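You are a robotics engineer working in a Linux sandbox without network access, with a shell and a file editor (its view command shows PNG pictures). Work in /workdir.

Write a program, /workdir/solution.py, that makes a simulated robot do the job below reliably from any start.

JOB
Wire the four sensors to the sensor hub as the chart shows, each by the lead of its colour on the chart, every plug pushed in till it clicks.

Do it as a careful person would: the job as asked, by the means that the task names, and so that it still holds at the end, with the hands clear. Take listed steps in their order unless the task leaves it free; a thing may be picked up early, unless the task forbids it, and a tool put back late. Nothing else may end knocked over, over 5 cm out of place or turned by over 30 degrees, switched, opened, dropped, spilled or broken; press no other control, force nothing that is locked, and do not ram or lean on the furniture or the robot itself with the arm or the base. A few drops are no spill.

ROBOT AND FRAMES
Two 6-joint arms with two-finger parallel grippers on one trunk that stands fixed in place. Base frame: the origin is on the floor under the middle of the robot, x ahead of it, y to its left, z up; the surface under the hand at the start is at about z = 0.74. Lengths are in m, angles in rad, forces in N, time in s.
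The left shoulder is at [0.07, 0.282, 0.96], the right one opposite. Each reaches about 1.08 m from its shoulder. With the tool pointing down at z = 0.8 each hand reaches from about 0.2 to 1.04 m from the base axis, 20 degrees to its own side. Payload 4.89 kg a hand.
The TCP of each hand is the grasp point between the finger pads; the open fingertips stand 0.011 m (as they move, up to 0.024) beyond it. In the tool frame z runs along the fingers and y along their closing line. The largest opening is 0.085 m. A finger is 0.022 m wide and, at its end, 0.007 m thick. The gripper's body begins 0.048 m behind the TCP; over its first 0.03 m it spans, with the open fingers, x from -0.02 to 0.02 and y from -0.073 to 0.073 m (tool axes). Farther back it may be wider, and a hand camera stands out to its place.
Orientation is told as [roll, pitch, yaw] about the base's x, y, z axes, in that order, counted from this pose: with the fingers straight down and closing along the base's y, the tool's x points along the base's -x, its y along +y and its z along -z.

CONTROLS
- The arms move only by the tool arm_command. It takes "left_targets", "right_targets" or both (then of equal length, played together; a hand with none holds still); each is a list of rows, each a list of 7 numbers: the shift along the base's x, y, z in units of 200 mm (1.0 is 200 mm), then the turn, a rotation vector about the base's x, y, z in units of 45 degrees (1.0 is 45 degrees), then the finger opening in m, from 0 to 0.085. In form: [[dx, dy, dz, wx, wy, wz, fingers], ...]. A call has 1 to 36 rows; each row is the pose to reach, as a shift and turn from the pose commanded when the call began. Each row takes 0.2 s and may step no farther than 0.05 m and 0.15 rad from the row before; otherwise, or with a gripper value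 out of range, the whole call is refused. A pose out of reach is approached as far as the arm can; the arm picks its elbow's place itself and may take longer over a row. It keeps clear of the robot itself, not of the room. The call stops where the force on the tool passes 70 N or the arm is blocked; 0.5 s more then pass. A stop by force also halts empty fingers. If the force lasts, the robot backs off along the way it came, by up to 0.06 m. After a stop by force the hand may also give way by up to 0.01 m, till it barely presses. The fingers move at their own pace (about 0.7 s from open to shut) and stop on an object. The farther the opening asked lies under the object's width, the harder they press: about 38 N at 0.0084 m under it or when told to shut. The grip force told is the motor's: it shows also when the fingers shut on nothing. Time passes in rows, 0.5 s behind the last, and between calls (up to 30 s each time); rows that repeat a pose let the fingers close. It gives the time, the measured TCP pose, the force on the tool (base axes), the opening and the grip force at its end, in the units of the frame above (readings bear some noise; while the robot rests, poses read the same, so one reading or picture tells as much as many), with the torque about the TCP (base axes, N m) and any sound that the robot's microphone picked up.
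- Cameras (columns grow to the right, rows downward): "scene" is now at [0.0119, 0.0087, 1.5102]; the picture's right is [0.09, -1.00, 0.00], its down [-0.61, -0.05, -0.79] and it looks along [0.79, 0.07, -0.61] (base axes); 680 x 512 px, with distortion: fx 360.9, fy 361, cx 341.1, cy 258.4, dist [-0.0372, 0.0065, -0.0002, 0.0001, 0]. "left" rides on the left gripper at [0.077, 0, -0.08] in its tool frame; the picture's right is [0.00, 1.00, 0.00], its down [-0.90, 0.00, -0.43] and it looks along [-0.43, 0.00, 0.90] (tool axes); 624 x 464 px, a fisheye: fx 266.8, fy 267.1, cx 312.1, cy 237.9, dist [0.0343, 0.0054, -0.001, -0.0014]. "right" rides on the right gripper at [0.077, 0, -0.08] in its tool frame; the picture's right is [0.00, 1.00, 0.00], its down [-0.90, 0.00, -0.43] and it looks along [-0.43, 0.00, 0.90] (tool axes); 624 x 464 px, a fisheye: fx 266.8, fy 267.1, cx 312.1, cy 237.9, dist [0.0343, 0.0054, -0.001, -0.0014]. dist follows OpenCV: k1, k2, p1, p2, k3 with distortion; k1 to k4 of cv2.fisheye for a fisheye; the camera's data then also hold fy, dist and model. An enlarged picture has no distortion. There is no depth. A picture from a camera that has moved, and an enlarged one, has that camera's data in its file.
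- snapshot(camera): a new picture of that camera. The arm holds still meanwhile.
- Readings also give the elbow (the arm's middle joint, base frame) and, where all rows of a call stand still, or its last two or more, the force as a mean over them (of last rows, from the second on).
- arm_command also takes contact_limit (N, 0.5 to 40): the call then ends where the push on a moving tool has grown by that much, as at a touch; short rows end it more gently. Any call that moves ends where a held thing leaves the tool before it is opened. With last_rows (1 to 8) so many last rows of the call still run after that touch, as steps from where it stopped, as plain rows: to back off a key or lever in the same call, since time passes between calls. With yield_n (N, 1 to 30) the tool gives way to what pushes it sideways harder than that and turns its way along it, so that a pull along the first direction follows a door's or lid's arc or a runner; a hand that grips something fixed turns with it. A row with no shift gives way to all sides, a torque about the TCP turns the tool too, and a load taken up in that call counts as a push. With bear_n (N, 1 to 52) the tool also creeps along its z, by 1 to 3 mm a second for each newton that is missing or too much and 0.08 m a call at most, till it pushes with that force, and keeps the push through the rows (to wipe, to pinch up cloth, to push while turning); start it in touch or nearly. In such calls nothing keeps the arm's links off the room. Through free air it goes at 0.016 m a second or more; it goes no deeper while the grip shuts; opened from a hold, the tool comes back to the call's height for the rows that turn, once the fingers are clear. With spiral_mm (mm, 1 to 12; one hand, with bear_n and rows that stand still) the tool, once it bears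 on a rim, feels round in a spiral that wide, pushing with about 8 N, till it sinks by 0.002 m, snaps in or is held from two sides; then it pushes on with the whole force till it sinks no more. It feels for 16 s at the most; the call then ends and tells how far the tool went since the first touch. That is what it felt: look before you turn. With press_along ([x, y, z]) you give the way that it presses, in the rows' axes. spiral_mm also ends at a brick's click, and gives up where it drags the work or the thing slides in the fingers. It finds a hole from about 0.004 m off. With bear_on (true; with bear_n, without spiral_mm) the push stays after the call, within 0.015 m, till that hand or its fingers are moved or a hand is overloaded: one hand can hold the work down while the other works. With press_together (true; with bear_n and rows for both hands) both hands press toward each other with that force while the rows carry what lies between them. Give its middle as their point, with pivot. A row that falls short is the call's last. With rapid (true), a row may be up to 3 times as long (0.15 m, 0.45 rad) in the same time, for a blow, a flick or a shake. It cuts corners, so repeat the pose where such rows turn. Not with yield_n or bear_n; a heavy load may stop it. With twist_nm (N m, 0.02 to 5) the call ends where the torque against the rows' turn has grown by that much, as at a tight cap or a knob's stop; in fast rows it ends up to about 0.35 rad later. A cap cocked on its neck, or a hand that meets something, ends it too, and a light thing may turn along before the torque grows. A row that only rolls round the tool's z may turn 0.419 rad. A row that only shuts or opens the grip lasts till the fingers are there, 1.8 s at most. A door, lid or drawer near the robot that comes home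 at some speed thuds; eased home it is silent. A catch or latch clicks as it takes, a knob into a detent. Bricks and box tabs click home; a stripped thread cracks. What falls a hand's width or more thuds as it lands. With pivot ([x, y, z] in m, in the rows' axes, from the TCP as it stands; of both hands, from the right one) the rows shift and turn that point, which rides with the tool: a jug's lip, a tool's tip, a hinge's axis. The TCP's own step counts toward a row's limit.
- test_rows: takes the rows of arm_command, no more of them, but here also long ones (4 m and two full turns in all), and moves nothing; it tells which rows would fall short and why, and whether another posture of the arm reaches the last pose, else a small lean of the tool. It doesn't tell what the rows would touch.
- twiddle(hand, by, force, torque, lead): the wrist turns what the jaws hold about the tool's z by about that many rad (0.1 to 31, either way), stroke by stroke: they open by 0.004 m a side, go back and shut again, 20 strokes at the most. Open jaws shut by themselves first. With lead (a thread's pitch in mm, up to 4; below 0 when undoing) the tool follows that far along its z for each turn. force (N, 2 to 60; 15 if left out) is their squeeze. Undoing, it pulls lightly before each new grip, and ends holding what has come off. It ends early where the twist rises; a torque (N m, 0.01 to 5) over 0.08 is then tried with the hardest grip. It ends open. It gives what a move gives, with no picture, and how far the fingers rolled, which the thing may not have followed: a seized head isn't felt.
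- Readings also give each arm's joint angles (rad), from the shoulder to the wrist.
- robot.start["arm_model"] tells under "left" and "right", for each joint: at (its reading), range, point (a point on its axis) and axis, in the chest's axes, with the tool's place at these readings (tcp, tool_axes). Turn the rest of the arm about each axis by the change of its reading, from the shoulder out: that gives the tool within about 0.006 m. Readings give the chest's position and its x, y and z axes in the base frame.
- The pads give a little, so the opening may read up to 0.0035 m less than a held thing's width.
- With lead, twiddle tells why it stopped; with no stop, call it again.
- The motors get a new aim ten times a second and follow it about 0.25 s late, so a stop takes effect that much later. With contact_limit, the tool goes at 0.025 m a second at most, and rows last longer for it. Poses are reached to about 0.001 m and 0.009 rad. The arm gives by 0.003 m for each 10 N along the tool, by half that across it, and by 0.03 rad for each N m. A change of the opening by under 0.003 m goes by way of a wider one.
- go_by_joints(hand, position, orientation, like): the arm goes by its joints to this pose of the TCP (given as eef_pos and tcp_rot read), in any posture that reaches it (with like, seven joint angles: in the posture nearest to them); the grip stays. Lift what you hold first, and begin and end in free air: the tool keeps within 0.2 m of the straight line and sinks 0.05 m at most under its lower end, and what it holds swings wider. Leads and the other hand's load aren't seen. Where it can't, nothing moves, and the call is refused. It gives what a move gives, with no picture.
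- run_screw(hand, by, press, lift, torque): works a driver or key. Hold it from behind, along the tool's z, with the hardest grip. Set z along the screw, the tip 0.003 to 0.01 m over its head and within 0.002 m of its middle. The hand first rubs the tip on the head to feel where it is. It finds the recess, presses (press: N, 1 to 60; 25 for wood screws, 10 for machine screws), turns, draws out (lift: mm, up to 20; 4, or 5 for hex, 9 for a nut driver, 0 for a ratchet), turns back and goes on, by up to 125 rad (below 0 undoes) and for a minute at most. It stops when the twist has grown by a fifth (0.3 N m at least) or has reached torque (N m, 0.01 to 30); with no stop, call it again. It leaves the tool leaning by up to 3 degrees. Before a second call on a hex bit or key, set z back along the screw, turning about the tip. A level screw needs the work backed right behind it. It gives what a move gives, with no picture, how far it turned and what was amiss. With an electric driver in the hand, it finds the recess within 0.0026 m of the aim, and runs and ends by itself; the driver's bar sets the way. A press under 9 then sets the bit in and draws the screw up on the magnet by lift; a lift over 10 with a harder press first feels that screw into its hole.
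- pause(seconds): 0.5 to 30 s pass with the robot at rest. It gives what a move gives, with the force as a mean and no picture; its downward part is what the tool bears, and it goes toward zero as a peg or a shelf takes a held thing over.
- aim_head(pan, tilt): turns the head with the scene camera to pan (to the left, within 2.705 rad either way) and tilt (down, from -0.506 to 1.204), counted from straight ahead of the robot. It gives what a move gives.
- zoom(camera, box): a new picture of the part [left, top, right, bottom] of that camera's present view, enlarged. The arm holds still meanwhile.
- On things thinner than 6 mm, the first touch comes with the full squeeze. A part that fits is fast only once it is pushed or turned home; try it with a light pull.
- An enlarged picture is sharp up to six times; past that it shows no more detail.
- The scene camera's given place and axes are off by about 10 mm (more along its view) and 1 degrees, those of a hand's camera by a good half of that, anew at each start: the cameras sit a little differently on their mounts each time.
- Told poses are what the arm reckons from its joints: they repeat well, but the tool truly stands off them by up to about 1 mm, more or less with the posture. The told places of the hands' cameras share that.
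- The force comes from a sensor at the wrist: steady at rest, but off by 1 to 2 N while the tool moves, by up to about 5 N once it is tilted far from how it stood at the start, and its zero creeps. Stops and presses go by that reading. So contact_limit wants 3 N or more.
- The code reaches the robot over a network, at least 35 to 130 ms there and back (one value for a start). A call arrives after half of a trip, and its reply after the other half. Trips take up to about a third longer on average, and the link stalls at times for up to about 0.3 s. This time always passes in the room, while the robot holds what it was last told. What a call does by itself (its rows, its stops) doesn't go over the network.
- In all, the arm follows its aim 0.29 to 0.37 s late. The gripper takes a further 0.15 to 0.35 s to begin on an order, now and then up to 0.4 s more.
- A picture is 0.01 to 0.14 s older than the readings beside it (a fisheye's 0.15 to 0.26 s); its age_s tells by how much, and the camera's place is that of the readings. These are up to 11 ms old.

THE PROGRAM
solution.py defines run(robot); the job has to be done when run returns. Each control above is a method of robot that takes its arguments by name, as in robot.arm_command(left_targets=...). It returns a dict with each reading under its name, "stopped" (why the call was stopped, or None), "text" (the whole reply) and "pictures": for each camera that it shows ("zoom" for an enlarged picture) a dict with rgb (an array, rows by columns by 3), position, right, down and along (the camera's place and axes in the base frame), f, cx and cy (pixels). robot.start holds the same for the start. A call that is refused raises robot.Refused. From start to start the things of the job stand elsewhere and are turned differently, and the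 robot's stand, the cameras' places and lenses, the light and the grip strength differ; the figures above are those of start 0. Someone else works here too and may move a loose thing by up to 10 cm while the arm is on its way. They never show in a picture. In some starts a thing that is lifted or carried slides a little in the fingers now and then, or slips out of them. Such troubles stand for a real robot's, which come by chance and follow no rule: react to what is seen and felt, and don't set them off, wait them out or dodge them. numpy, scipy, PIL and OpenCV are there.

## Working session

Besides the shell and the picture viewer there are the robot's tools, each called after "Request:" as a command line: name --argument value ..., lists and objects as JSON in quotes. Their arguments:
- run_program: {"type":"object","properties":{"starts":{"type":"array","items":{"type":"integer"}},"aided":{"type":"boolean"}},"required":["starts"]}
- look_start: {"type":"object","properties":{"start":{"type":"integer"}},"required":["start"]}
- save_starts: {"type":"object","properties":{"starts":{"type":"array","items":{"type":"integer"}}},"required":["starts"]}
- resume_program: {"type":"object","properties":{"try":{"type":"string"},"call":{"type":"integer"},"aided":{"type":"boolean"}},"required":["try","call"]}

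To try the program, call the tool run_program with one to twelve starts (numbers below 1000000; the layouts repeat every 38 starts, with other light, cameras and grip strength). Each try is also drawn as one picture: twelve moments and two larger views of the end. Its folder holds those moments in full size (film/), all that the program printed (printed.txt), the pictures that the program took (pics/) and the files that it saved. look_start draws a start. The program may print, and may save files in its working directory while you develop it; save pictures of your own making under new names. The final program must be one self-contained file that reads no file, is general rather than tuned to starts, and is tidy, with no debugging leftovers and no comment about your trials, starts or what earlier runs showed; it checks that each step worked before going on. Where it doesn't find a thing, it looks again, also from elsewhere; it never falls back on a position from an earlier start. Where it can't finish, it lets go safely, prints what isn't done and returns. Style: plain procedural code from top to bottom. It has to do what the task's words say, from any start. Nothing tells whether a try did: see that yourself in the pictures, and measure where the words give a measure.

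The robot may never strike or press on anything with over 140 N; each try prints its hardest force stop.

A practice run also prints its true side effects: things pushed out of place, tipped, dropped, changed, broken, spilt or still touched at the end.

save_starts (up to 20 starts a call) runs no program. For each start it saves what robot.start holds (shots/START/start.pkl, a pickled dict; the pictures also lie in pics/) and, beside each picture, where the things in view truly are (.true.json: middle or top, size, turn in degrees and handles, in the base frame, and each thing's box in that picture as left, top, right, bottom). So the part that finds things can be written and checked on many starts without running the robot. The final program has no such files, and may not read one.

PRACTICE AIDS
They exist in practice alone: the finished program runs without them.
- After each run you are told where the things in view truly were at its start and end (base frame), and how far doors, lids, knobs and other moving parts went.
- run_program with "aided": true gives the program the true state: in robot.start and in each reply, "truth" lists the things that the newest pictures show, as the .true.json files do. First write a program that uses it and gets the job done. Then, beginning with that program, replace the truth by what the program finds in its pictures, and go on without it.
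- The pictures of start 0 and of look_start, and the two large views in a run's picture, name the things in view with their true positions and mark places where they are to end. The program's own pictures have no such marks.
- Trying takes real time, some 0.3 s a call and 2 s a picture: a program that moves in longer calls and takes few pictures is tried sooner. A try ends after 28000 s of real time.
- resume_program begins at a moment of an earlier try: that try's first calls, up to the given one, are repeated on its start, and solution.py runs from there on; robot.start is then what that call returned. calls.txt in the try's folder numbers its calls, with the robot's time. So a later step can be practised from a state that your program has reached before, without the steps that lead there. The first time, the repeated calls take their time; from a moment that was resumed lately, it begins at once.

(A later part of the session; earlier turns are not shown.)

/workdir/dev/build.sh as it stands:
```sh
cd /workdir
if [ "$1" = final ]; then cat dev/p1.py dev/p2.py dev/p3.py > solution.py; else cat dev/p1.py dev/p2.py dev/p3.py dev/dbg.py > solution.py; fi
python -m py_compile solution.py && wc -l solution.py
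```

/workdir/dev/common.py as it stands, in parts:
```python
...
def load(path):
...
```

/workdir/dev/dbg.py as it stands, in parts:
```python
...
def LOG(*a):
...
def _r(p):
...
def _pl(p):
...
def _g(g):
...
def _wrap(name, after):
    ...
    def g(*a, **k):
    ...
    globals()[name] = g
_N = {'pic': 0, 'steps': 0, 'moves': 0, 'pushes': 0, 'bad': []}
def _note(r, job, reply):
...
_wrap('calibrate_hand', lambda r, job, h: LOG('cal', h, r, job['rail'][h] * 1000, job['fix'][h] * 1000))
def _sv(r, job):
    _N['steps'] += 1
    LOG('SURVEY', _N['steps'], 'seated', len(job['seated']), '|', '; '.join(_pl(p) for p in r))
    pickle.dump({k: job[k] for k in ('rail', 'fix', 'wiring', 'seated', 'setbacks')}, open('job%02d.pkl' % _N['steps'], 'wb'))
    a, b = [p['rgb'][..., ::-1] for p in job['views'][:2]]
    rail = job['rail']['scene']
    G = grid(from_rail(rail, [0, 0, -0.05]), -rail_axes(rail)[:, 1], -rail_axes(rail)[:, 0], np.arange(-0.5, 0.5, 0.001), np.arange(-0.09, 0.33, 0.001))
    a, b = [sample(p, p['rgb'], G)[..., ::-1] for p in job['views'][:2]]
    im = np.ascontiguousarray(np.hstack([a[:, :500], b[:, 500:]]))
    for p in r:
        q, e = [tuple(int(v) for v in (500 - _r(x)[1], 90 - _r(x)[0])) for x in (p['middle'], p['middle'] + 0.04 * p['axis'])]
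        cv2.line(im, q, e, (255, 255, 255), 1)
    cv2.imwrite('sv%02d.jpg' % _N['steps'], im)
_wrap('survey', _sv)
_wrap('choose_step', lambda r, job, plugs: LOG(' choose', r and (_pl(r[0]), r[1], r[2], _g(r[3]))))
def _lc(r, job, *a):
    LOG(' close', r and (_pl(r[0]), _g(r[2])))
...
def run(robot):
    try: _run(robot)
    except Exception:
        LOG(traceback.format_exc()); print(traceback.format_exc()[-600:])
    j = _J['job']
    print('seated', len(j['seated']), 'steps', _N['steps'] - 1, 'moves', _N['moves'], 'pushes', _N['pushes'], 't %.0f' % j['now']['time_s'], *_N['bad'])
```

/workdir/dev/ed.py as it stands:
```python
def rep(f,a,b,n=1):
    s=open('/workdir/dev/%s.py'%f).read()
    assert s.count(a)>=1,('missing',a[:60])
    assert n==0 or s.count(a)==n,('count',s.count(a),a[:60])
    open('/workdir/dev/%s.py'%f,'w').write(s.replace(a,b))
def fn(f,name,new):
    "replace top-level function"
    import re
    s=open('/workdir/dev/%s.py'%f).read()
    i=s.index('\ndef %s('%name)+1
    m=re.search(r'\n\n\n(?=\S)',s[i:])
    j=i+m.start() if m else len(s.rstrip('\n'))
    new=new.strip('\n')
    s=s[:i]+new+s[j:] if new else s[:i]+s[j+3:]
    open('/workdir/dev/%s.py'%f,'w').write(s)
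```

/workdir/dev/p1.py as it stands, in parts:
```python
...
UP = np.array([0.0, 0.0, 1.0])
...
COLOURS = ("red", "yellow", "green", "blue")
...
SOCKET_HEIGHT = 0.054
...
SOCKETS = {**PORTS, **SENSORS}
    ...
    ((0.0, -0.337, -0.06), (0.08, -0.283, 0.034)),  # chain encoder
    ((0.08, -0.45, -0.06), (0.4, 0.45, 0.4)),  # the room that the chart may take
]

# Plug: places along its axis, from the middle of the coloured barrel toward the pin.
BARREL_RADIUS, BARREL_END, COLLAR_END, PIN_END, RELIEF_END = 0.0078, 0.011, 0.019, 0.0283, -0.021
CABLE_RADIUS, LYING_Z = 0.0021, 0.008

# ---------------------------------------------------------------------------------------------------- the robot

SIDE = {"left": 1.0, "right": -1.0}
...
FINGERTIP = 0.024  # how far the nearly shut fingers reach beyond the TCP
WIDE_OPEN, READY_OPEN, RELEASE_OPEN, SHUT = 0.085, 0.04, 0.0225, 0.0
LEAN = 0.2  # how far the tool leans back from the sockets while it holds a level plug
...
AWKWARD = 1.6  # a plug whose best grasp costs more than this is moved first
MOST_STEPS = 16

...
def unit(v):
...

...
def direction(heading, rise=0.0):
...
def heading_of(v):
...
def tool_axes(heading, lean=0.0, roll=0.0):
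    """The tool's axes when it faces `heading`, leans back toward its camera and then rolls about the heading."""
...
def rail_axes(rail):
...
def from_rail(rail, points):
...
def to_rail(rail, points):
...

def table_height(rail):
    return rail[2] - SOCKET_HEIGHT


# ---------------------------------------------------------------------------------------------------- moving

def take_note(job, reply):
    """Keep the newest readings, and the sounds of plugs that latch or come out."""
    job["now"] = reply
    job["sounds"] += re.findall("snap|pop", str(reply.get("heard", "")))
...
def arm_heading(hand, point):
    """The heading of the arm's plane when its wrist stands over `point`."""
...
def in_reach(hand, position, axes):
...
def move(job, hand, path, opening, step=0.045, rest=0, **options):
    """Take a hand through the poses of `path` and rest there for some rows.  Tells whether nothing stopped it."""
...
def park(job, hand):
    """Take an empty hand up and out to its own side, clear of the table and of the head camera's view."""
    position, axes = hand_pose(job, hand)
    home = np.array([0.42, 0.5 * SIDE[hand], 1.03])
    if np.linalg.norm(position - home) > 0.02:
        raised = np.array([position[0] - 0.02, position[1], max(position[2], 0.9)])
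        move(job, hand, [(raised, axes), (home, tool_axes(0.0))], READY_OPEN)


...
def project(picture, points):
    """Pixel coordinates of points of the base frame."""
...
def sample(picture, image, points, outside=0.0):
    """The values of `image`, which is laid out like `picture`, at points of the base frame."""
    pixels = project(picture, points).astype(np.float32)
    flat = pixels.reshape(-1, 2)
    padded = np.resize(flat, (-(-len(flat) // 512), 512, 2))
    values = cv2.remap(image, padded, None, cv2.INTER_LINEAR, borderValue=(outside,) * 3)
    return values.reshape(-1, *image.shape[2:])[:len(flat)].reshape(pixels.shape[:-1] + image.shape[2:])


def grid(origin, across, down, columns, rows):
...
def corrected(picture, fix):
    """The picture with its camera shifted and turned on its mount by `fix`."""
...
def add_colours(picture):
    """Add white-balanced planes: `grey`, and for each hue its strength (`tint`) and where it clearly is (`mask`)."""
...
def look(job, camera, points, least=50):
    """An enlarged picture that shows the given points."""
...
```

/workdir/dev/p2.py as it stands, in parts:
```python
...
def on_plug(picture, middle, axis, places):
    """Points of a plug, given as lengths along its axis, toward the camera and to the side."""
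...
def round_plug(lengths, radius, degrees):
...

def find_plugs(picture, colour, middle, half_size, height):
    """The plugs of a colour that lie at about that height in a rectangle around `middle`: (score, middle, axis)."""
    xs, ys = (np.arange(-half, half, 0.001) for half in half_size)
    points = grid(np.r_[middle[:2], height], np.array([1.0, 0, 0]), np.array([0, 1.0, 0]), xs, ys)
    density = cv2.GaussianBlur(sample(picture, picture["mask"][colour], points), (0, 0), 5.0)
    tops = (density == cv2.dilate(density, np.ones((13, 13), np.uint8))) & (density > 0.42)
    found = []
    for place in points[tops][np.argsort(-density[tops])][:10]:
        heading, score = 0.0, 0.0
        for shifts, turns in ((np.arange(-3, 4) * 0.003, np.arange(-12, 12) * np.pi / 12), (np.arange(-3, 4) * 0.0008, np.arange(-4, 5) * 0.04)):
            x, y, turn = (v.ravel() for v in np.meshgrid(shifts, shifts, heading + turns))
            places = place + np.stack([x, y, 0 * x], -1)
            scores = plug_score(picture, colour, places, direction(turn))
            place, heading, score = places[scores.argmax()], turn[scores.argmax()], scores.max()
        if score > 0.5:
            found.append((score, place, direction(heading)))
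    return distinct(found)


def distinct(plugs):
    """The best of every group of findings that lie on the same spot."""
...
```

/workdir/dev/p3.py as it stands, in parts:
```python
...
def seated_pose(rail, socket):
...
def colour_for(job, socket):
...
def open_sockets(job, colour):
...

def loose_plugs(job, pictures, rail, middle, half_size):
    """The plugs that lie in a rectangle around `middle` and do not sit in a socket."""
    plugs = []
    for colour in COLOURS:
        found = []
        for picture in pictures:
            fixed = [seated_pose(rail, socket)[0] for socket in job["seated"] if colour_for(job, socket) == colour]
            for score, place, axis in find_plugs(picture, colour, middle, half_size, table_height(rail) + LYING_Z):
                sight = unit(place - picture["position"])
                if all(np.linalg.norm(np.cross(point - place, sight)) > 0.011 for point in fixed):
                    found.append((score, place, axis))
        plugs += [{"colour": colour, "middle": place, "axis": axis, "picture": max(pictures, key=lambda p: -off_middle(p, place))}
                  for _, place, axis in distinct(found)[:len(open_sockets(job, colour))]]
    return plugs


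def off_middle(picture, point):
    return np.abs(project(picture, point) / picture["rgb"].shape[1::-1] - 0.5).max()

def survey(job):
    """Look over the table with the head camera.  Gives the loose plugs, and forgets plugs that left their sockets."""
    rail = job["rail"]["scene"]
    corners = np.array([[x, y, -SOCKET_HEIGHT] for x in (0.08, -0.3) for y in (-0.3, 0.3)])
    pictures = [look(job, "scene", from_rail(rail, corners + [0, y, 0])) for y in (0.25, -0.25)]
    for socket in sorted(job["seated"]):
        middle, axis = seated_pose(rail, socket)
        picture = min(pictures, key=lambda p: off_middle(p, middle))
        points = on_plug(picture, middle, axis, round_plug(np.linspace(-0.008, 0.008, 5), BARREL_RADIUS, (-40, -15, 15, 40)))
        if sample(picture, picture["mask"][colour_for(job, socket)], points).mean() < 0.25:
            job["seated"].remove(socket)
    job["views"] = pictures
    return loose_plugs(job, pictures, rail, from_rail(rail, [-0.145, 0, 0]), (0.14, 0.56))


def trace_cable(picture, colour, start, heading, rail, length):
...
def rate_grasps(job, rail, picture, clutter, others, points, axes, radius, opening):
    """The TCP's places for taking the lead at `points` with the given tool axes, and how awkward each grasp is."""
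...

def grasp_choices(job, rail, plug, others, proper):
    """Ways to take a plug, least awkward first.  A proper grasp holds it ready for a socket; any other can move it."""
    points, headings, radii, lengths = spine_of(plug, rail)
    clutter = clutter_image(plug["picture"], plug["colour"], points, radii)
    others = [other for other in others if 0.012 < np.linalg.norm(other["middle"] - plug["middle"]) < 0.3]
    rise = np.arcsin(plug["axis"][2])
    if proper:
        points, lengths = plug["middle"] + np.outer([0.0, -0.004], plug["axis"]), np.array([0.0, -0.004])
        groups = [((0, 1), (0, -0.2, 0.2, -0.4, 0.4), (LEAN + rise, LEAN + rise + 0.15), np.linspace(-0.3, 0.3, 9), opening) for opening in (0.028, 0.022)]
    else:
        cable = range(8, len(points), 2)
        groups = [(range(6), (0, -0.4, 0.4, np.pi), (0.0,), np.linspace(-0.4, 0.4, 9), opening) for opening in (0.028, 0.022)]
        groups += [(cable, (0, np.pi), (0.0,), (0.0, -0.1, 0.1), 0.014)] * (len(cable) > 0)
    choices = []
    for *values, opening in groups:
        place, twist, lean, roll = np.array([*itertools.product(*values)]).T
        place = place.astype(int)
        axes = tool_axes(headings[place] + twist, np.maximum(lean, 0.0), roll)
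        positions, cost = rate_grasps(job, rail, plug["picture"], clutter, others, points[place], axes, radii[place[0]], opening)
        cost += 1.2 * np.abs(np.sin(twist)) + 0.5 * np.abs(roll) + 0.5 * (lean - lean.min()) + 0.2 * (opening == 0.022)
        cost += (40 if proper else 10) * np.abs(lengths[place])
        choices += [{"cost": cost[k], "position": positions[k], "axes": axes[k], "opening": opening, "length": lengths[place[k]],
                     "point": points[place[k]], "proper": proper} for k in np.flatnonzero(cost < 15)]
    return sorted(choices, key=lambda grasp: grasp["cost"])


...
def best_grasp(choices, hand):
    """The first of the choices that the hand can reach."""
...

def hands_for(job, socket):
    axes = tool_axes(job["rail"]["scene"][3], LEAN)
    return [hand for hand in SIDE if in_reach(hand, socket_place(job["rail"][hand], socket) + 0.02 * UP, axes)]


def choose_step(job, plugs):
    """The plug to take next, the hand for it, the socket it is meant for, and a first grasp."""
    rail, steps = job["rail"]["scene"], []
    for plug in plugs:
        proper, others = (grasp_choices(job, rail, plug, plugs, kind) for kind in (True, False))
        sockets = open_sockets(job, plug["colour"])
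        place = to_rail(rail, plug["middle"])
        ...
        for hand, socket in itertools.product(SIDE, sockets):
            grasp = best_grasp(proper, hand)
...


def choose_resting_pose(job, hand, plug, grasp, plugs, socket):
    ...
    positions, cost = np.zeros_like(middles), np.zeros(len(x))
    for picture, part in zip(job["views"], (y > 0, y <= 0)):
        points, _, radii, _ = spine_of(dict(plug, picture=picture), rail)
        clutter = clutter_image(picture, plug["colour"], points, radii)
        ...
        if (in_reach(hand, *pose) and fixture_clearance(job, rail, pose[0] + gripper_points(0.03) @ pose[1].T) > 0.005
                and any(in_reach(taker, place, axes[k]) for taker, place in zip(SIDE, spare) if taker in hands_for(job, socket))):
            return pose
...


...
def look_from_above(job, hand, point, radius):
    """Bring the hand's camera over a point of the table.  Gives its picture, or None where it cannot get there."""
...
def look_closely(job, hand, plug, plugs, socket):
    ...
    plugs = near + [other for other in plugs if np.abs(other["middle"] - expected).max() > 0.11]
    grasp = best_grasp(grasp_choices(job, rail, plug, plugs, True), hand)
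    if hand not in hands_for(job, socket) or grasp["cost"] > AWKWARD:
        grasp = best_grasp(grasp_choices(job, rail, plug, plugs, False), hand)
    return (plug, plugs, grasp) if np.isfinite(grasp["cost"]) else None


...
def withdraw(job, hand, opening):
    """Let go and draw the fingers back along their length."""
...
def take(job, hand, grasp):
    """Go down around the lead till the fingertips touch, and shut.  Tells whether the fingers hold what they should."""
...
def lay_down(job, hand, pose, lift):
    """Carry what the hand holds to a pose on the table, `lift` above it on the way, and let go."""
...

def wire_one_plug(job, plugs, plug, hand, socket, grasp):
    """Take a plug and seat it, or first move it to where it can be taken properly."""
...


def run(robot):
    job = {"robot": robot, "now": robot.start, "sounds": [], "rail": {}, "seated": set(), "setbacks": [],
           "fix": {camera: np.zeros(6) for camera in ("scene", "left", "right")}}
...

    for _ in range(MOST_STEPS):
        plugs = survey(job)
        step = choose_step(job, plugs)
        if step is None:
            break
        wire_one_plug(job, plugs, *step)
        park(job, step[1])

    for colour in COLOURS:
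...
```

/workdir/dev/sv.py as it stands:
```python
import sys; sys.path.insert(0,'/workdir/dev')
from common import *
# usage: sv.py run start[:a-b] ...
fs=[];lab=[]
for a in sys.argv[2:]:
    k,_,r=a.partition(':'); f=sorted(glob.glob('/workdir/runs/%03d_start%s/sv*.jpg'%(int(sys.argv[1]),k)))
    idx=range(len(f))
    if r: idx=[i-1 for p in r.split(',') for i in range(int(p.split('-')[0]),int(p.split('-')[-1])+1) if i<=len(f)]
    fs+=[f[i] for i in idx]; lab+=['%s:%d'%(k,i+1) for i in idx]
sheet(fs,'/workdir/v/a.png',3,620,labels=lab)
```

View /workdir/v/a.png

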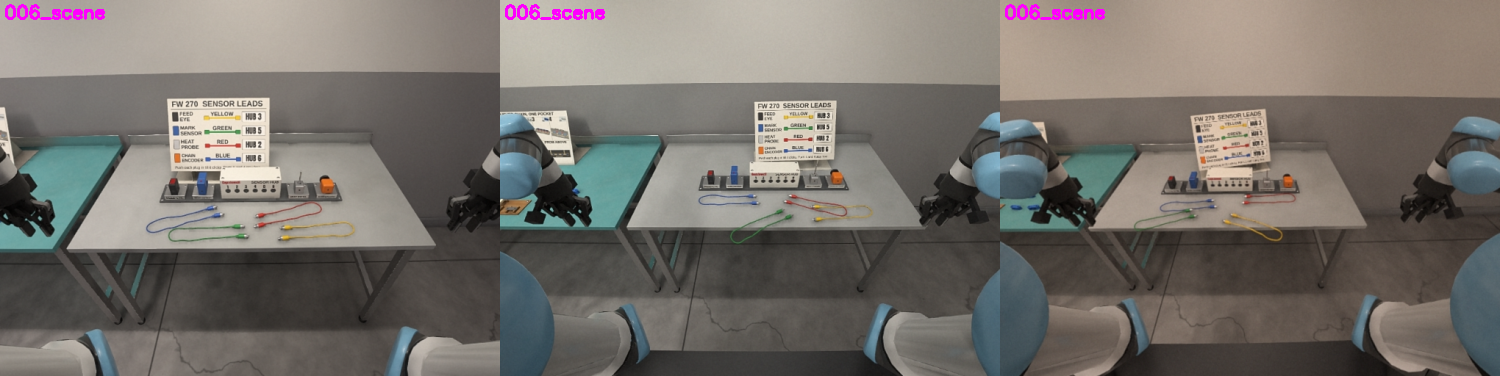

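```bash
cd /workdir && mkdir -p old && cp dev/p1.py old/p1_010.py && cp dev/p2.py old/p2_010.py && cp dev/p3.py old/p3_010.py && cp dev/dbg.py old/dbg_010.py && cat > /tmp/e.py <<'E'
import sys; sys.path.insert(0,'/workdir/dev')
from ed import *
rep('p1','''    ((0.08, -0.45, -0.06), (0.4, 0.45, 0.4)),  # the room that the chart may take
]
''','''    ((0.08, -0.35, -0.06), (0.4, 0.35, 0.4)),  # the room that the chart may take
]
TABLE_FRONT, RAIL_END, TABLE_END = -0.238, 0.375, 0.65
SIDE_LANE = 0.56  # how far out leads may wait beside the rail
''')
rep('p1','''CABLE_RADIUS, LYING_Z = 0.0021, 0.008
''','''CABLE_RADIUS, LYING_Z = 0.0021, 0.008
HALF_LEAD = 0.277  # from the bend in a lead's middle to the tip of a pin
''')
rep('p1','MOST_STEPS = 16','MOST_STEPS = 24')
rep('p1','[0.42, 0.5 * SIDE[hand], 1.03]','[0.4, 0.54 * SIDE[hand], 1.03]')
rep('p1','''def table_height(rail):
    return rail[2] - SOCKET_HEIGHT
''','''def table_height(rail):
    return rail[2] - SOCKET_HEIGHT


def open_table(rail, points):
    """Which points lie in front of the rail or beside it, where loose leads may be."""
    x, y, _ = np.moveaxis(to_rail(rail, points), -1, 0)
    return ((x < -0.005) | (np.abs(y) > RAIL_END + 0.012)) & (np.abs(y) < TABLE_END + 0.02)
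''')
rep('p2','''def find_plugs(picture, colour, middle, half_size, height):
    """The plugs of a colour that lie at about that height in a rectangle around `middle`: (score, middle, axis)."""
    xs, ys = (np.arange(-half, half, 0.001) for half in half_size)
    points = grid(np.r_[middle[:2], height], np.array([1.0, 0, 0]), np.array([0, 1.0, 0]), xs, ys)
    density = cv2.GaussianBlur(sample(picture, picture["mask"][colour], points), (0, 0), 5.0)
''','''def top_view(picture, rail, middle, half_size, height):
    """A grid of millimetres at some height over the table around `middle`, and where each colour shows on it."""
    xs, ys = (np.arange(-half, half, 0.001) for half in half_size)
    points = grid(np.r_[middle[:2], table_height(rail) + height], np.array([1.0, 0, 0]), np.array([0, 1.0, 0]), xs, ys)
    masks = sample(picture, np.dstack([picture["mask"][colour] for colour in COLOURS]), points) * open_table(rail, points)[..., None]
    return points, dict(zip(COLOURS, np.moveaxis(masks, -1, 0)))


def find_plugs(picture, colour, points, mask):
    """The plugs of a colour that a top view shows: (score, middle, axis)."""
    density = cv2.GaussianBlur(mask, (0, 0), 5.0)
''')
rep('p1','borderValue=(outside,) * 3','borderValue=(outside,) * 4')
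fn('p3','loose_plugs','''
def loose_plugs(job, pictures, rail, middle, half_size):
    """The plugs that lie in a rectangle around `middle` and do not sit in a socket."""
    views = [top_view(picture, rail, middle, half_size, LYING_Z) for picture in pictures]
    plugs = []
    for colour in COLOURS:
        fixed = [seated_pose(rail, socket)[0] for socket in job["seated"] if colour_for(job, socket) == colour]
        found = []
        for picture, (points, masks) in zip(pictures, views):
            for score, place, axis in find_plugs(picture, colour, points, masks[colour]):
                sight = unit(place - picture["position"])
                if all(np.linalg.norm(np.cross(point - place, sight)) > 0.011 for point in fixed):
                    found.append((score, place, axis))
        plugs += [{"colour": colour, "middle": place, "axis": axis, "picture": best_view(pictures, place)}
                  for _, place, axis in distinct(found)[:len(open_sockets(job, colour))]]
    return plugs
''')
fn('p3','off_middle','''
def best_view(pictures, point):
    return min(pictures, key=lambda picture: np.abs(project(picture, point) / picture["rgb"].shape[1::-1] - 0.5).max())


def pieces(mask):
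    return np.sum(cv2.connectedComponentsWithStats(mask)[2][1:, cv2.CC_STAT_AREA] > 30)


def spread(mask, cells):
    return cv2.dilate(mask, cv2.getStructuringElement(cv2.MORPH_ELLIPSE, (2 * cells + 1,) * 2))


def find_leads(job, plugs, middle, half_size):
    """For each colour: the loose plugs, the places that the lead covers, and the colours of the leads that lie on it."""
    views = [top_view(picture, job["rail"]["scene"], middle, half_size, CABLE_RADIUS) for picture in job["views"]]
    leads, masks = {}, {}
    for colour in COLOURS:
        mask = (np.max([view[1][colour] for view in views], axis=0) > 0.4).astype(np.uint8)
        _, labels, stats, _ = cv2.connectedComponentsWithStats(mask)
        masks[colour] = mask * (stats[labels, cv2.CC_STAT_AREA] > 30)
    for colour, mask in masks.items():
        bridged = {other: pieces(mask | spread(masks[other], 3) & spread(mask, 10)) for other in COLOURS if other != colour}
        leads[colour] = {"colour": colour, "plugs": [plug for plug in plugs if plug["colour"] == colour],
                         "places": views[0][0][mask > 0][::5], "under": [other for other in bridged if bridged[other] < pieces(mask)]}
    return leads
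''')
fn('p3','survey','''
def survey(job):
    """Look over the table with the head camera.  Gives the leads, and forgets plugs that left their sockets."""
    rail = job["rail"]["scene"]
    corners = np.array([[x, y, -SOCKET_HEIGHT] for x in (0.1, -0.34) for y in (-0.25, 0.25)])
    job["views"] = [look(job, "scene", from_rail(rail, corners + [0, y, 0])) for y in (0.42, 0.0, -0.42)]
    for socket in sorted(job["seated"]):
        middle, axis = seated_pose(rail, socket)
        picture = best_view(job["views"], middle)
        points = on_plug(picture, middle, axis, round_plug(np.linspace(-0.008, 0.008, 5), BARREL_RADIUS, (-40, -15, 15, 40)))
        if sample(picture, picture["mask"][colour_for(job, socket)], points).mean() < 0.25:
            job["seated"].remove(socket)
    table = from_rail(rail, [-0.12, 0, 0]), (0.23, TABLE_END + 0.02)
    return find_leads(job, loose_plugs(job, job["views"], rail, *table), *table)
''')
rep('p3','''def grasp_choices(job, rail, plug, others, proper):
    """Ways to take a plug, least awkward first.  A proper grasp holds it ready for a socket; any other can move it."""
''','''def grasp_choices(job, rail, plug, others, least_lean):
    """Ways to take a plug, least awkward first.  With a lean they hold it ready for a socket; without, they only move it."""
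    proper = least_lean is not None
''')
rep('p3','(LEAN + rise, LEAN + rise + 0.15)','(least_lean + rise, least_lean + rise + 0.15)')
fn('p3','hands_for','''
def lean_for(job, hand, socket):
    """The least lean of the tool with which a hand reaches a socket, or None."""
    rail = job["rail"][hand]
    for lean in np.arange(LEAN, 0.51, 0.05):
        axes = tool_axes(rail[3], lean)
        if in_reach(hand, seated_pose(rail, socket)[0] + 0.003 * direction(rail[3]) - 0.016 * axes[:, 2], axes):
            return lean
    return None


def grasp_for(job, rail, hand, plug, plugs, socket):
    """The best grasp that holds a plug ready for a socket or, if that is too awkward, the best one to move it."""
    lean = lean_for(job, hand, socket)
    setbacks = sum(colour == plug["colour"] and np.linalg.norm(spot - plug["middle"]) < 0.025 for colour, spot in job["setbacks"])
    grasp = best_grasp(grasp_choices(job, rail, plug, plugs, lean), hand)
    if lean is not None and grasp["cost"] + 0.5 * setbacks > AWKWARD:
        grasp = best_grasp(grasp_choices(job, rail, plug, plugs, None), hand)
    return dict(grasp, cost=grasp["cost"] + setbacks + 3.0 * (not grasp.get("proper")))
''')
fn('p3','choose_step','''
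def choose_plug(job, lead, plugs):
    """The plug of a lead to take next, the hand for it and the socket it is meant for; or None."""
    rail, steps = job["rail"]["scene"], []
    for plug, hand, socket in itertools.product(lead["plugs"], SIDE, open_sockets(job, lead["colour"])):
        y = to_rail(rail, plug["middle"])[1]
        cost = grasp_for(job, rail, hand, plug, plugs, socket)["cost"] + 3 * (lean_for(job, hand, socket) or LEAN)
        steps.append((cost + 15 * abs(y - SOCKETS[socket]) - 0.3 * SIDE[hand] * (y + SOCKETS[socket]), plug, hand, socket))
    cost, *step = min(steps, key=lambda step: step[0], default=[np.inf])
    return step if np.isfinite(cost) else None


def bend_of(lead, places):
    """The one of the places that lies farthest from the lead's plugs."""
    distances = np.min([np.linalg.norm(places - plug["middle"], axis=1) for plug in lead["plugs"]], axis=0)
    return places[np.argmax(distances * (distances < HALF_LEAD + 0.02))]


def cable_grasps(job, rail, picture, lead, plugs, middle):
    """Ways to take a lead by its cable near the bend, which lies about at `middle`; least awkward first."""
    points, masks = top_view(picture, rail, middle, (0.13, 0.13), CABLE_RADIUS)
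    on_cable = cv2.GaussianBlur(masks[lead["colour"]], (0, 0), 1.0) > 0.7
    places = points[::3, ::3][on_cable[::3, ::3]]
    if len(places) < 10:
        return []
    bend = bend_of(lead, places)
    places = places[(to_rail(rail, places)[:, 0] > TABLE_FRONT + 0.003) & (np.linalg.norm(places - bend, axis=1) < 0.13)]
    if len(places) == 0:
        return []
    own = picture["mask"][lead["colour"]]
    headings = np.arange(-18, 18) * np.pi / 36
    lines = places[:, None, None] + direction(headings)[:, None] * np.linspace(-0.011, 0.011, 12)[:, None]
    fits = sample(picture, cv2.GaussianBlur(own, (0, 0), 0.001 * picture["f"] / np.linalg.norm(middle - picture["position"])), lines).mean(-1)
    places, headings, fits = np.tile(places, (2, 1)), np.r_[headings[fits.argmax(1)], headings[fits.argmax(1)] + np.pi], np.tile(fits.max(1), 2)
    axes, opening = tool_axes(headings), 0.018
    clutter = np.max([picture["mask"][other] for other in COLOURS if other != lead["colour"]], axis=0)
    positions, cost = rate_grasps(job, rail, picture, clutter, plugs, places, axes, CABLE_RADIUS, opening)
    tips = np.array([*itertools.product((-0.012, 0.0, 0.012), (-0.016, -0.012, -0.008, 0.008, 0.012, 0.016))])
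    offsets = np.linalg.norm(places - bend, axis=1)
    cost += 8 * sample(picture, own, places[:, None] + tips @ axes.transpose(0, 2, 1)[:, :2]).mean(1) + 1.5 * (1 - fits) + 25 * offsets
    return [{"cost": cost[k], "position": positions[k], "axes": axes[k], "opening": opening, "length": -HALF_LEAD, "point": places[k],
             "offset": offsets[k], "bend": bend, "proper": False} for k in np.argsort(cost) if cost[k] < 15]


def reaching(hand, point, axes):
    """The pose that holds the fingertips at a point, tilted outward as far as the arm's reach demands; or None."""
    for tilt in np.arange(0.0, 0.85, 0.1):
        tilted = Rotation.from_rotvec(-tilt * direction(arm_heading(hand, point) + np.pi / 2)).as_matrix() @ axes
        if in_reach(hand, point - (FINGERTIP - CABLE_RADIUS) * tilted[:, 2], tilted):
            return point - (FINGERTIP - CABLE_RADIUS) * tilted[:, 2], tilted
    return None


def laying_path(job, hand, lead, grasp, lane):
    """The poses that lay a lead, which hangs from the hand, along a lane with its plugs toward the rail; or None."""
    rail = job["rail"][hand]
    hang = HALF_LEAD + grasp["offset"]
    spin = rail[3] - heading_of(np.mean([plug["middle"] for plug in lead["plugs"]], axis=0) - grasp["bend"])
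    axes = Rotation.from_euler("z", spin).as_matrix() @ grasp["axes"]
    landing = from_rail(rail, [0.08 if abs(lane) > RAIL_END + 0.06 else -0.035, lane, CABLE_RADIUS - SOCKET_HEIGHT])
    slope = ((0.0, 1.1), (0.0, 1.02), (0.15, 0.87), (0.5, 0.55), (0.88, 0.17), (1.0, 0.04), (1.02, 0.025))
    path = [reaching(hand, landing - hang * back * direction(rail[3]) + hang * up * UP, axes) for back, up in slope]
    return None if any(pose is None for pose in path) else path


def choose_lane(job, hand, lead, grasp, leads, wanted):
    """The clear lane in the hand's reach that is nearest to the wanted one: its cost and the way to lay the lead there."""
    taken = to_rail(job["rail"]["scene"], np.concatenate([other["places"] for other in leads.values() if other is not lead]))[:, 1]
    lanes = np.linspace(-SIDE_LANE, SIDE_LANE, 57)
    costs = np.abs(lanes - wanted) + 6 * np.maximum(0.085 - np.abs(lanes[:, None] - taken).min(1, initial=1.0), 0)
    for k in np.argsort(costs):
        path = laying_path(job, hand, lead, grasp, lanes[k])
        if path:
            return costs[k], path
    return np.inf, None


def is_loose(job, colour):
    return len(open_sockets(job, colour)) == 2


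def lane_for(job, colour):
    """Where a lead should lie to be wired: between its sockets while no cable hangs there, else beside the rail."""
    low, high = sorted(SOCKETS[socket] for socket in job["wiring"][colour])
    if any(low - 0.03 < SOCKETS[socket] < high + 0.03 for socket in job["seated"]):
        return SIDE_LANE * np.sign(low + high)
    return (low + high) / 2


def choose_carry(job, lead, leads):
    """The lead that has to be carried before the given one can be wired, and the lane for it; or None."""
    rail = job["rail"]["scene"]
    movable = {colour: other for colour, other in leads.items() if is_loose(job, colour) and other["plugs"] and len(other["places"])}
    if lead["colour"] not in movable:
        return None
    spans = {colour: to_rail(rail, other["places"])[:, 1] for colour, other in movable.items()}
    low, high = sorted(SOCKETS[socket] for socket in job["wiring"][lead["colour"]])
    lane = lane_for(job, lead["colour"])
    queue = [colour for colour, span in spans.items() if colour != lead["colour"] and np.any((span > low - 0.06) & (span < high + 0.06))]
    if not queue and job["laid"].get(lead["colour"]) == lane and abs(np.median(spans[lead["colour"]]) - lane) < 0.2:
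        return None
    colour = min(queue, key=lambda colour: len(movable[colour]["under"]), default=lead["colour"])
    for _ in range(2):
        colour = next((other for other in movable[colour]["under"] if other in movable), colour)
    return movable[colour], lane if colour == lead["colour"] and not queue else SIDE_LANE * np.sign(np.median(spans[colour]))
''')
rep('p3','''    for picture, part in zip(job["views"], (y > 0, y <= 0)):
''','''    for picture, part in zip(job["views"], (y > 0.21, np.abs(y) <= 0.21, y < -0.21)):
''')
rep('p3','if taker in hands_for(job, socket))):','if lean_for(job, taker, socket))):')
rep('p3','''    grasp = best_grasp(grasp_choices(job, rail, plug, plugs, True), hand)
    if hand not in hands_for(job, socket) or grasp["cost"] > AWKWARD:
        grasp = best_grasp(grasp_choices(job, rail, plug, plugs, False), hand)
''','''    grasp = grasp_for(job, rail, hand, plug, plugs, socket)
''')
rep('p3','def wire_one_plug(job, plugs, plug, hand, socket, grasp):','''def carry_lead(job, hand, lead, leads, lane):
    """Take a loose lead by its bend, lift it clear and lay it along a lane.  Tells whether it was laid."""
    rail = job["rail"][hand]
    plugs = [plug for other in leads.values() for plug in other["plugs"]]
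    bend = bend_of(lead, lead["places"])
    picture = look_from_above(job, hand, bend, 0.13)
    grasp = best_grasp(cable_grasps(job, rail, picture, lead, plugs, bend) if picture else [], hand)
    if not np.isfinite(grasp["cost"]) or np.linalg.norm(grasp["bend"] - bend) > 0.06:
        return False
    way_down = choose_lane(job, hand, lead, grasp, leads, lane)[1]
    toward = (np.mean([plug["middle"] for plug in lead["plugs"]], axis=0) - grasp["point"]) * [0.6, 0.6, 0]
    height = 1.1 * (HALF_LEAD + grasp["offset"])
    way_up = [reaching(hand, grasp["point"] + (1 - np.cos(a)) * toward + height * np.sin(a) * UP, grasp["axes"]) for a in (0.3, 0.7, 1.1, 1.57)]
    if way_down is None or any(pose is None for pose in way_up):
        return False
    laid = (take(job, hand, grasp) and move(job, hand, way_up + way_down[:1], SHUT, step=0.025, rest=6)
            and move(job, hand, way_down[1:], SHUT, step=0.018, rest=1))
    withdraw(job, hand, grasp["opening"])
    return laid


def hand_for_carry(job, lead, leads, lane):
    """The hand that can bring a lead nearest to a lane."""
    rail, bend = job["rail"]["scene"], bend_of(lead, lead["places"])
    choices = cable_grasps(job, rail, best_view(job["views"], bend), lead, [], bend)
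    costs = {}
    for hand in SIDE:
        grasp = best_grasp(choices, hand)
        reach = choose_lane(job, hand, lead, grasp, leads, lane)[0] if np.isfinite(grasp["cost"]) else 0
        costs[hand] = min(grasp["cost"], 20) + 10 * reach - SIDE[hand] * bend[1]
    return min(costs, key=costs.get)


def wire_one_plug(job, plugs, plug, hand, socket):''')
rep('p3','''"seated": set(), "setbacks": [],''','''"seated": set(), "setbacks": [], "laid": {},''')
rep('p3','''    for _ in range(MOST_STEPS):
        plugs = survey(job)
        step = choose_step(job, plugs)
        if step is None:
            break
        wire_one_plug(job, plugs, *step)
        park(job, step[1])
''','''    outermost_first = sorted(COLOURS, key=lambda colour: -abs(sum(SOCKETS[socket] for socket in job["wiring"][colour])))
    for _ in range(MOST_STEPS):
        leads = survey(job)
        pending = [colour for colour in outermost_first if open_sockets(job, colour)]
        if not pending:
            break
        lead = leads[min(pending, key=lambda colour: is_loose(job, colour))]
        plugs = [plug for other in leads.values() for plug in other["plugs"]]
        carry = choose_carry(job, lead, leads)
        if carry:
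            hand = hand_for_carry(job, carry[0], leads, carry[1])
            if carry_lead(job, hand, carry[0], leads, carry[1]):
                job["laid"][carry[0]["colour"]] = carry[1]
        else:
            step = choose_plug(job, lead, plugs)
            if step is None:
                break
            hand = step[1]
            wire_one_plug(job, plugs, *step)
        park(job, hand)
''')
# debug
rep('dbg','''def _sv(r, job):
    _N['steps'] += 1
''','''def _sv(leads, job):
    _N['steps'] += 1
    r = [p for l in leads.values() for p in l['plugs']]
    LOG('under', {c: l['under'] for c, l in leads.items() if l['under']})
''')
rep('dbg','''    a, b = [p['rgb'][..., ::-1] for p in job['views'][:2]]
''','')
rep('dbg',"np.arange(-0.5, 0.5, 0.001), np.arange(-0.09, 0.33, 0.001))","np.arange(-0.67, 0.67, 0.001), np.arange(-0.09, 0.35, 0.001))")
rep('dbg','''    a, b = [sample(p, p['rgb'], G)[..., ::-1] for p in job['views'][:2]]
    im = np.ascontiguousarray(np.hstack([a[:, :500], b[:, 500:]]))
''','''    a, b, c = [sample(p, p['rgb'], G)[..., ::-1] for p in job['views']]
    im = np.ascontiguousarray(np.hstack([a[:, :460], b[:, 460:880], c[:, 880:]]))
''')
rep('dbg','(500 - _r(x)[1]','(670 - _r(x)[1]')
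rep('dbg',"('rail', 'fix', 'wiring', 'seated', 'setbacks')","('rail', 'fix', 'wiring', 'seated', 'setbacks', 'laid')")
rep('dbg','''_wrap('choose_step', lambda r, job, plugs: LOG(' choose', r and (_pl(r[0]), r[1], r[2], _g(r[3]))))
''','''_wrap('choose_plug', lambda r, job, *a: LOG(' choose', r and (_pl(r[0]), r[1], r[2])))
_wrap('choose_carry', lambda r, job, *a: r and LOG(' carry', r[0]['colour'], 'to %.2f' % r[1]))
def _cg(r, job, rail, pic, lead, plugs, middle):
    if plugs:
        LOG('  cable', _r(middle).round(), r and (_r(r[0]['bend']).round(), _r(r[0]['point']).round(), _g(r[0]), 'off %.0f' % (r[0]['offset'] * 1000)))
        cv2.imwrite('cl%02d.jpg' % _N['steps'], pic['rgb'][::-1, ::-1, ::-1])
_wrap('cable_grasps', _cg)
_wrap('choose_lane', lambda r, job, h, *a: LOG('  lane', h, '%.2f' % r[0], r[1] and (_r(r[1][-1][0]).round(), 'tilt %.1f' % np.arccos(-r[1][0][1][2, 2]))))
def _cl(r, job, h, *a):
    _N['carries'] += 1; LOG(' carried', r, h)
    if not r: _N['bad'].append('carry@%.0f' % job['now']['time_s'])
_wrap('carry_lead', _cl)
''')
rep('dbg',"'moves': 0,","'moves': 0, 'carries': 0,")
rep('dbg',"'moves', _N['moves'],","'carries', _N['carries'], 'moves', _N['moves'],")
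E
python /tmp/e.py && sh dev/build.sh && cat > dev/t10.py <<'E'
import sys,pickle,time; sys.path.insert(0,'dev')
from common import *
for f in ('p1','p2','p3'): exec(open('dev/%s.py'%f).read())
np.set_printoptions(precision=1,suppress=True,linewidth=200)
for k in (0,1,2,3,24,33):
    d='runs/010_start%d/'%k
    job=pickle.load(open(d+'job01.pkl','rb')); rail=job['rail']['scene']; job['laid']={}
    fs=[f for f in sorted(glob.glob(d+'pics/*zoom.png'))]
    ps=[load(f) for f in fs]; ps=[p for p in ps if p['position'][2]>1.4][2:4]
    job['views']=[add_colours(corrected(p,job['fix']['scene'])) for p in ps]
    t0=time.time()
    table = from_rail(rail, [-0.12, 0, 0]), (0.23, TABLE_END + 0.02)
    leads=find_leads(job, loose_plugs(job, job["views"], rail, *table), *table)
    t1=time.time()
    print(k,{c:(len(l['plugs']),l['under'],(to_rail(rail,bend_of(l,l['places']))[:2]*1000).round().tolist()) for c,l in leads.items()})
    c=choose_carry(job,leads['blue'],leads); h=hand_for_carry(job,c[0],leads,c[1]); print('  ',c[0]['colour'],c[1],h,'%.1f %.1f'%(t1-t0,time.time()-t1))
    for l in leads.values():
        b=bend_of(l,l['places']); g=cable_grasps(job,rail,best_view(job['views'],b),l,[],b)
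        h='left' if to_rail(rail,b)[1]>0 else 'right'; g=best_grasp(g,h)
        if 'axes' in g: print('     ',l['colour'],'c%.2f off%.0f'%(g['cost'],g['offset']*1000),[(round(w,2),'%.2f'%choose_lane(job,h,l,g,{'a':{'places':np.zeros((0,3))}},w)[0]) for w in (SIDE[h]*0.56,-SIDE[h]*0.18)])
        else: print('     ',l['colour'],'none')
E
python dev/t10.py
```

```text
1325 solution.py
0 {'red': (2, [], [-43.0, -281.0]), 'yellow': (2, [], [-157.0, -382.0]), 'green': (2, [], [-184.0, 299.0]), 'blue': (2, [], [-150.0, 390.0])}
   red -0.56 right 1.1 0.1
      red c0.26 off3 [(-0.56, '0.00'), (0.18, '0.00')]
      yellow c0.15 off3 [(-0.56, '0.00'), (0.18, '0.00')]
      green c0.31 off4 [(0.56, '0.00'), (-0.18, '0.00')]
      blue c0.24 off3 [(0.56, '0.00'), (-0.18, '0.00')]
1 {'red': (2, [], [-53.0, -344.0]), 'yellow': (2, [], [-305.0, -240.0]), 'green': (2, [], [-230.0, 435.0]), 'blue': (2, [], [-107.0, 351.0])}
   red -0.56 right 1.1 0.1
      red c0.20 off3 [(-0.56, '0.00'), (0.18, '0.00')]
      yellow c2.22 off88 [(-0.56, '0.00'), (0.18, '0.06')]
      green c0.24 off4 [(0.56, '0.00'), (-0.18, '0.00')]
      blue c0.25 off4 [(0.56, '0.00'), (-0.18, '0.00')]
2 {'red': (2, [], [-68.0, -278.0]), 'yellow': (2, [], [-219.0, -380.0]), 'green': (2, [], [-322.0, 236.0]), 'blue': (2, [], [-35.0, 314.0])}
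   red -0.56 right 1.3 0.1
      red c0.22 off4 [(-0.56, '0.00'), (0.18, '0.00')]
      yellow c0.15 off4 [(-0.56, '0.00'), (0.18, '0.00')]
      green c3.04 off115 [(0.56, '0.00'), (-0.18, '0.00')]
      blue c0.16 off3 [(0.56, '0.00'), (-0.18, '0.00')]
3 {'red': (2, ['yellow'], [-214.0, -277.0]), 'yellow': (2, [], [-177.0, -365.0]), 'green': (2, ['blue'], [-133.0, 314.0]), 'blue': (2, ['green'], [-173.0, 305.0])}
   yellow -0.56 right 1.1 0.1
      red c0.62 off15 [(-0.56, '0.00'), (0.18, '0.00')]
      yellow c0.12 off3 [(-0.56, '0.00'), (0.18, '0.00')]
      green c0.46 off8 [(0.56, '0.00'), (-0.18, '0.00')]
      blue c1.11 off41 [(0.56, '0.00'), (-0.18, '0.00')]
24 {'red': (2, [], [-160.0, -319.0]), 'yellow': (2, ['red'], [-155.0, -436.0]), 'green': (2, [], [-317.0, 184.0]), 'blue': (2, [], [-78.0, 363.0])}
   red -0.56 right 1.2 0.1
      red c0.20 off4 [(-0.56, '0.00'), (0.18, '0.00')]
      yellow c0.11 off3 [(-0.56, '0.00'), (0.18, '0.00')]
      green c2.39 off91 [(0.56, '0.00'), (-0.18, '0.06')]
      blue c0.30 off4 [(0.56, '0.00'), (-0.18, '0.00')]
33 {'red': (2, [], [-142.0, -288.0]), 'yellow': (2, [], [-194.0, -307.0]), 'green': (2, [], [-141.0, 405.0]), 'blue': (2, [], [-95.0, 285.0])}
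   red -0.56 right 0.8 0.1
      red c0.18 off3 [(-0.56, '0.00'), (0.18, '0.00')]
      yellow c0.12 off3 [(-0.56, '0.00'), (0.18, '0.00')]
      green c0.27 off4 [(0.56, '0.00'), (-0.18, '0.00')]
      blue c0.23 off3 [(0.56, '0.00'), (-0.18, '0.00')]
```

```bash
cd /workdir && cat > /tmp/e.py <<'E'
import sys; sys.path.insert(0,'/workdir/dev')
from ed import *
rep('p3','''def carry_lead(job, hand, lead, leads, lane):''','''def draw_in(job, hand, grasp, along):
    """Drag a lead whose bend cannot be taken, such as one that hangs over the edge, along the middle of the table."""
    rail = job["rail"][hand]
    outward = -np.sign(along @ rail_axes(rail)[:, 1])
    y = np.clip(to_rail(rail, grasp["point"])[1] + 0.07 * outward, -0.48, 0.48)
    spin = Rotation.from_euler("z", rail[3] - outward * np.pi / 2 - heading_of(along)).as_matrix()
    pose = reaching(hand, from_rail(rail, [-0.13, y, 0.006 - SOCKET_HEIGHT]), spin @ grasp["axes"])
    if pose and take(job, hand, grasp):
        lay_down(job, hand, pose, 0.04)
    elif pose:
        withdraw(job, hand, grasp["opening"])


def carry_lead(job, hand, lead, leads, lane):''')
rep('p3','''    way_down = choose_lane(job, hand, lead, grasp, leads, lane)[1]
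    toward = (np.mean([plug["middle"] for plug in lead["plugs"]], axis=0) - grasp["point"]) * [0.6, 0.6, 0]
''','''    along = np.mean([plug["middle"] for plug in lead["plugs"]], axis=0) - grasp["bend"]
    if grasp["offset"] > 0.05:
        draw_in(job, hand, grasp, along)
        return False
    way_down = choose_lane(job, hand, lead, grasp, leads, lane)[1]
    toward = along * [0.6, 0.6, 0]
''')
rep('dbg',"_wrap('carry_lead', _cl)","_wrap('carry_lead', _cl)\n_wrap('draw_in', lambda *a: _N['bad'].append('draw'))")
E
python /tmp/e.py && sh dev/build.sh && sed -i 's/3,620/3,660/' dev/sv.py
```

```text
1343 solution.py
```

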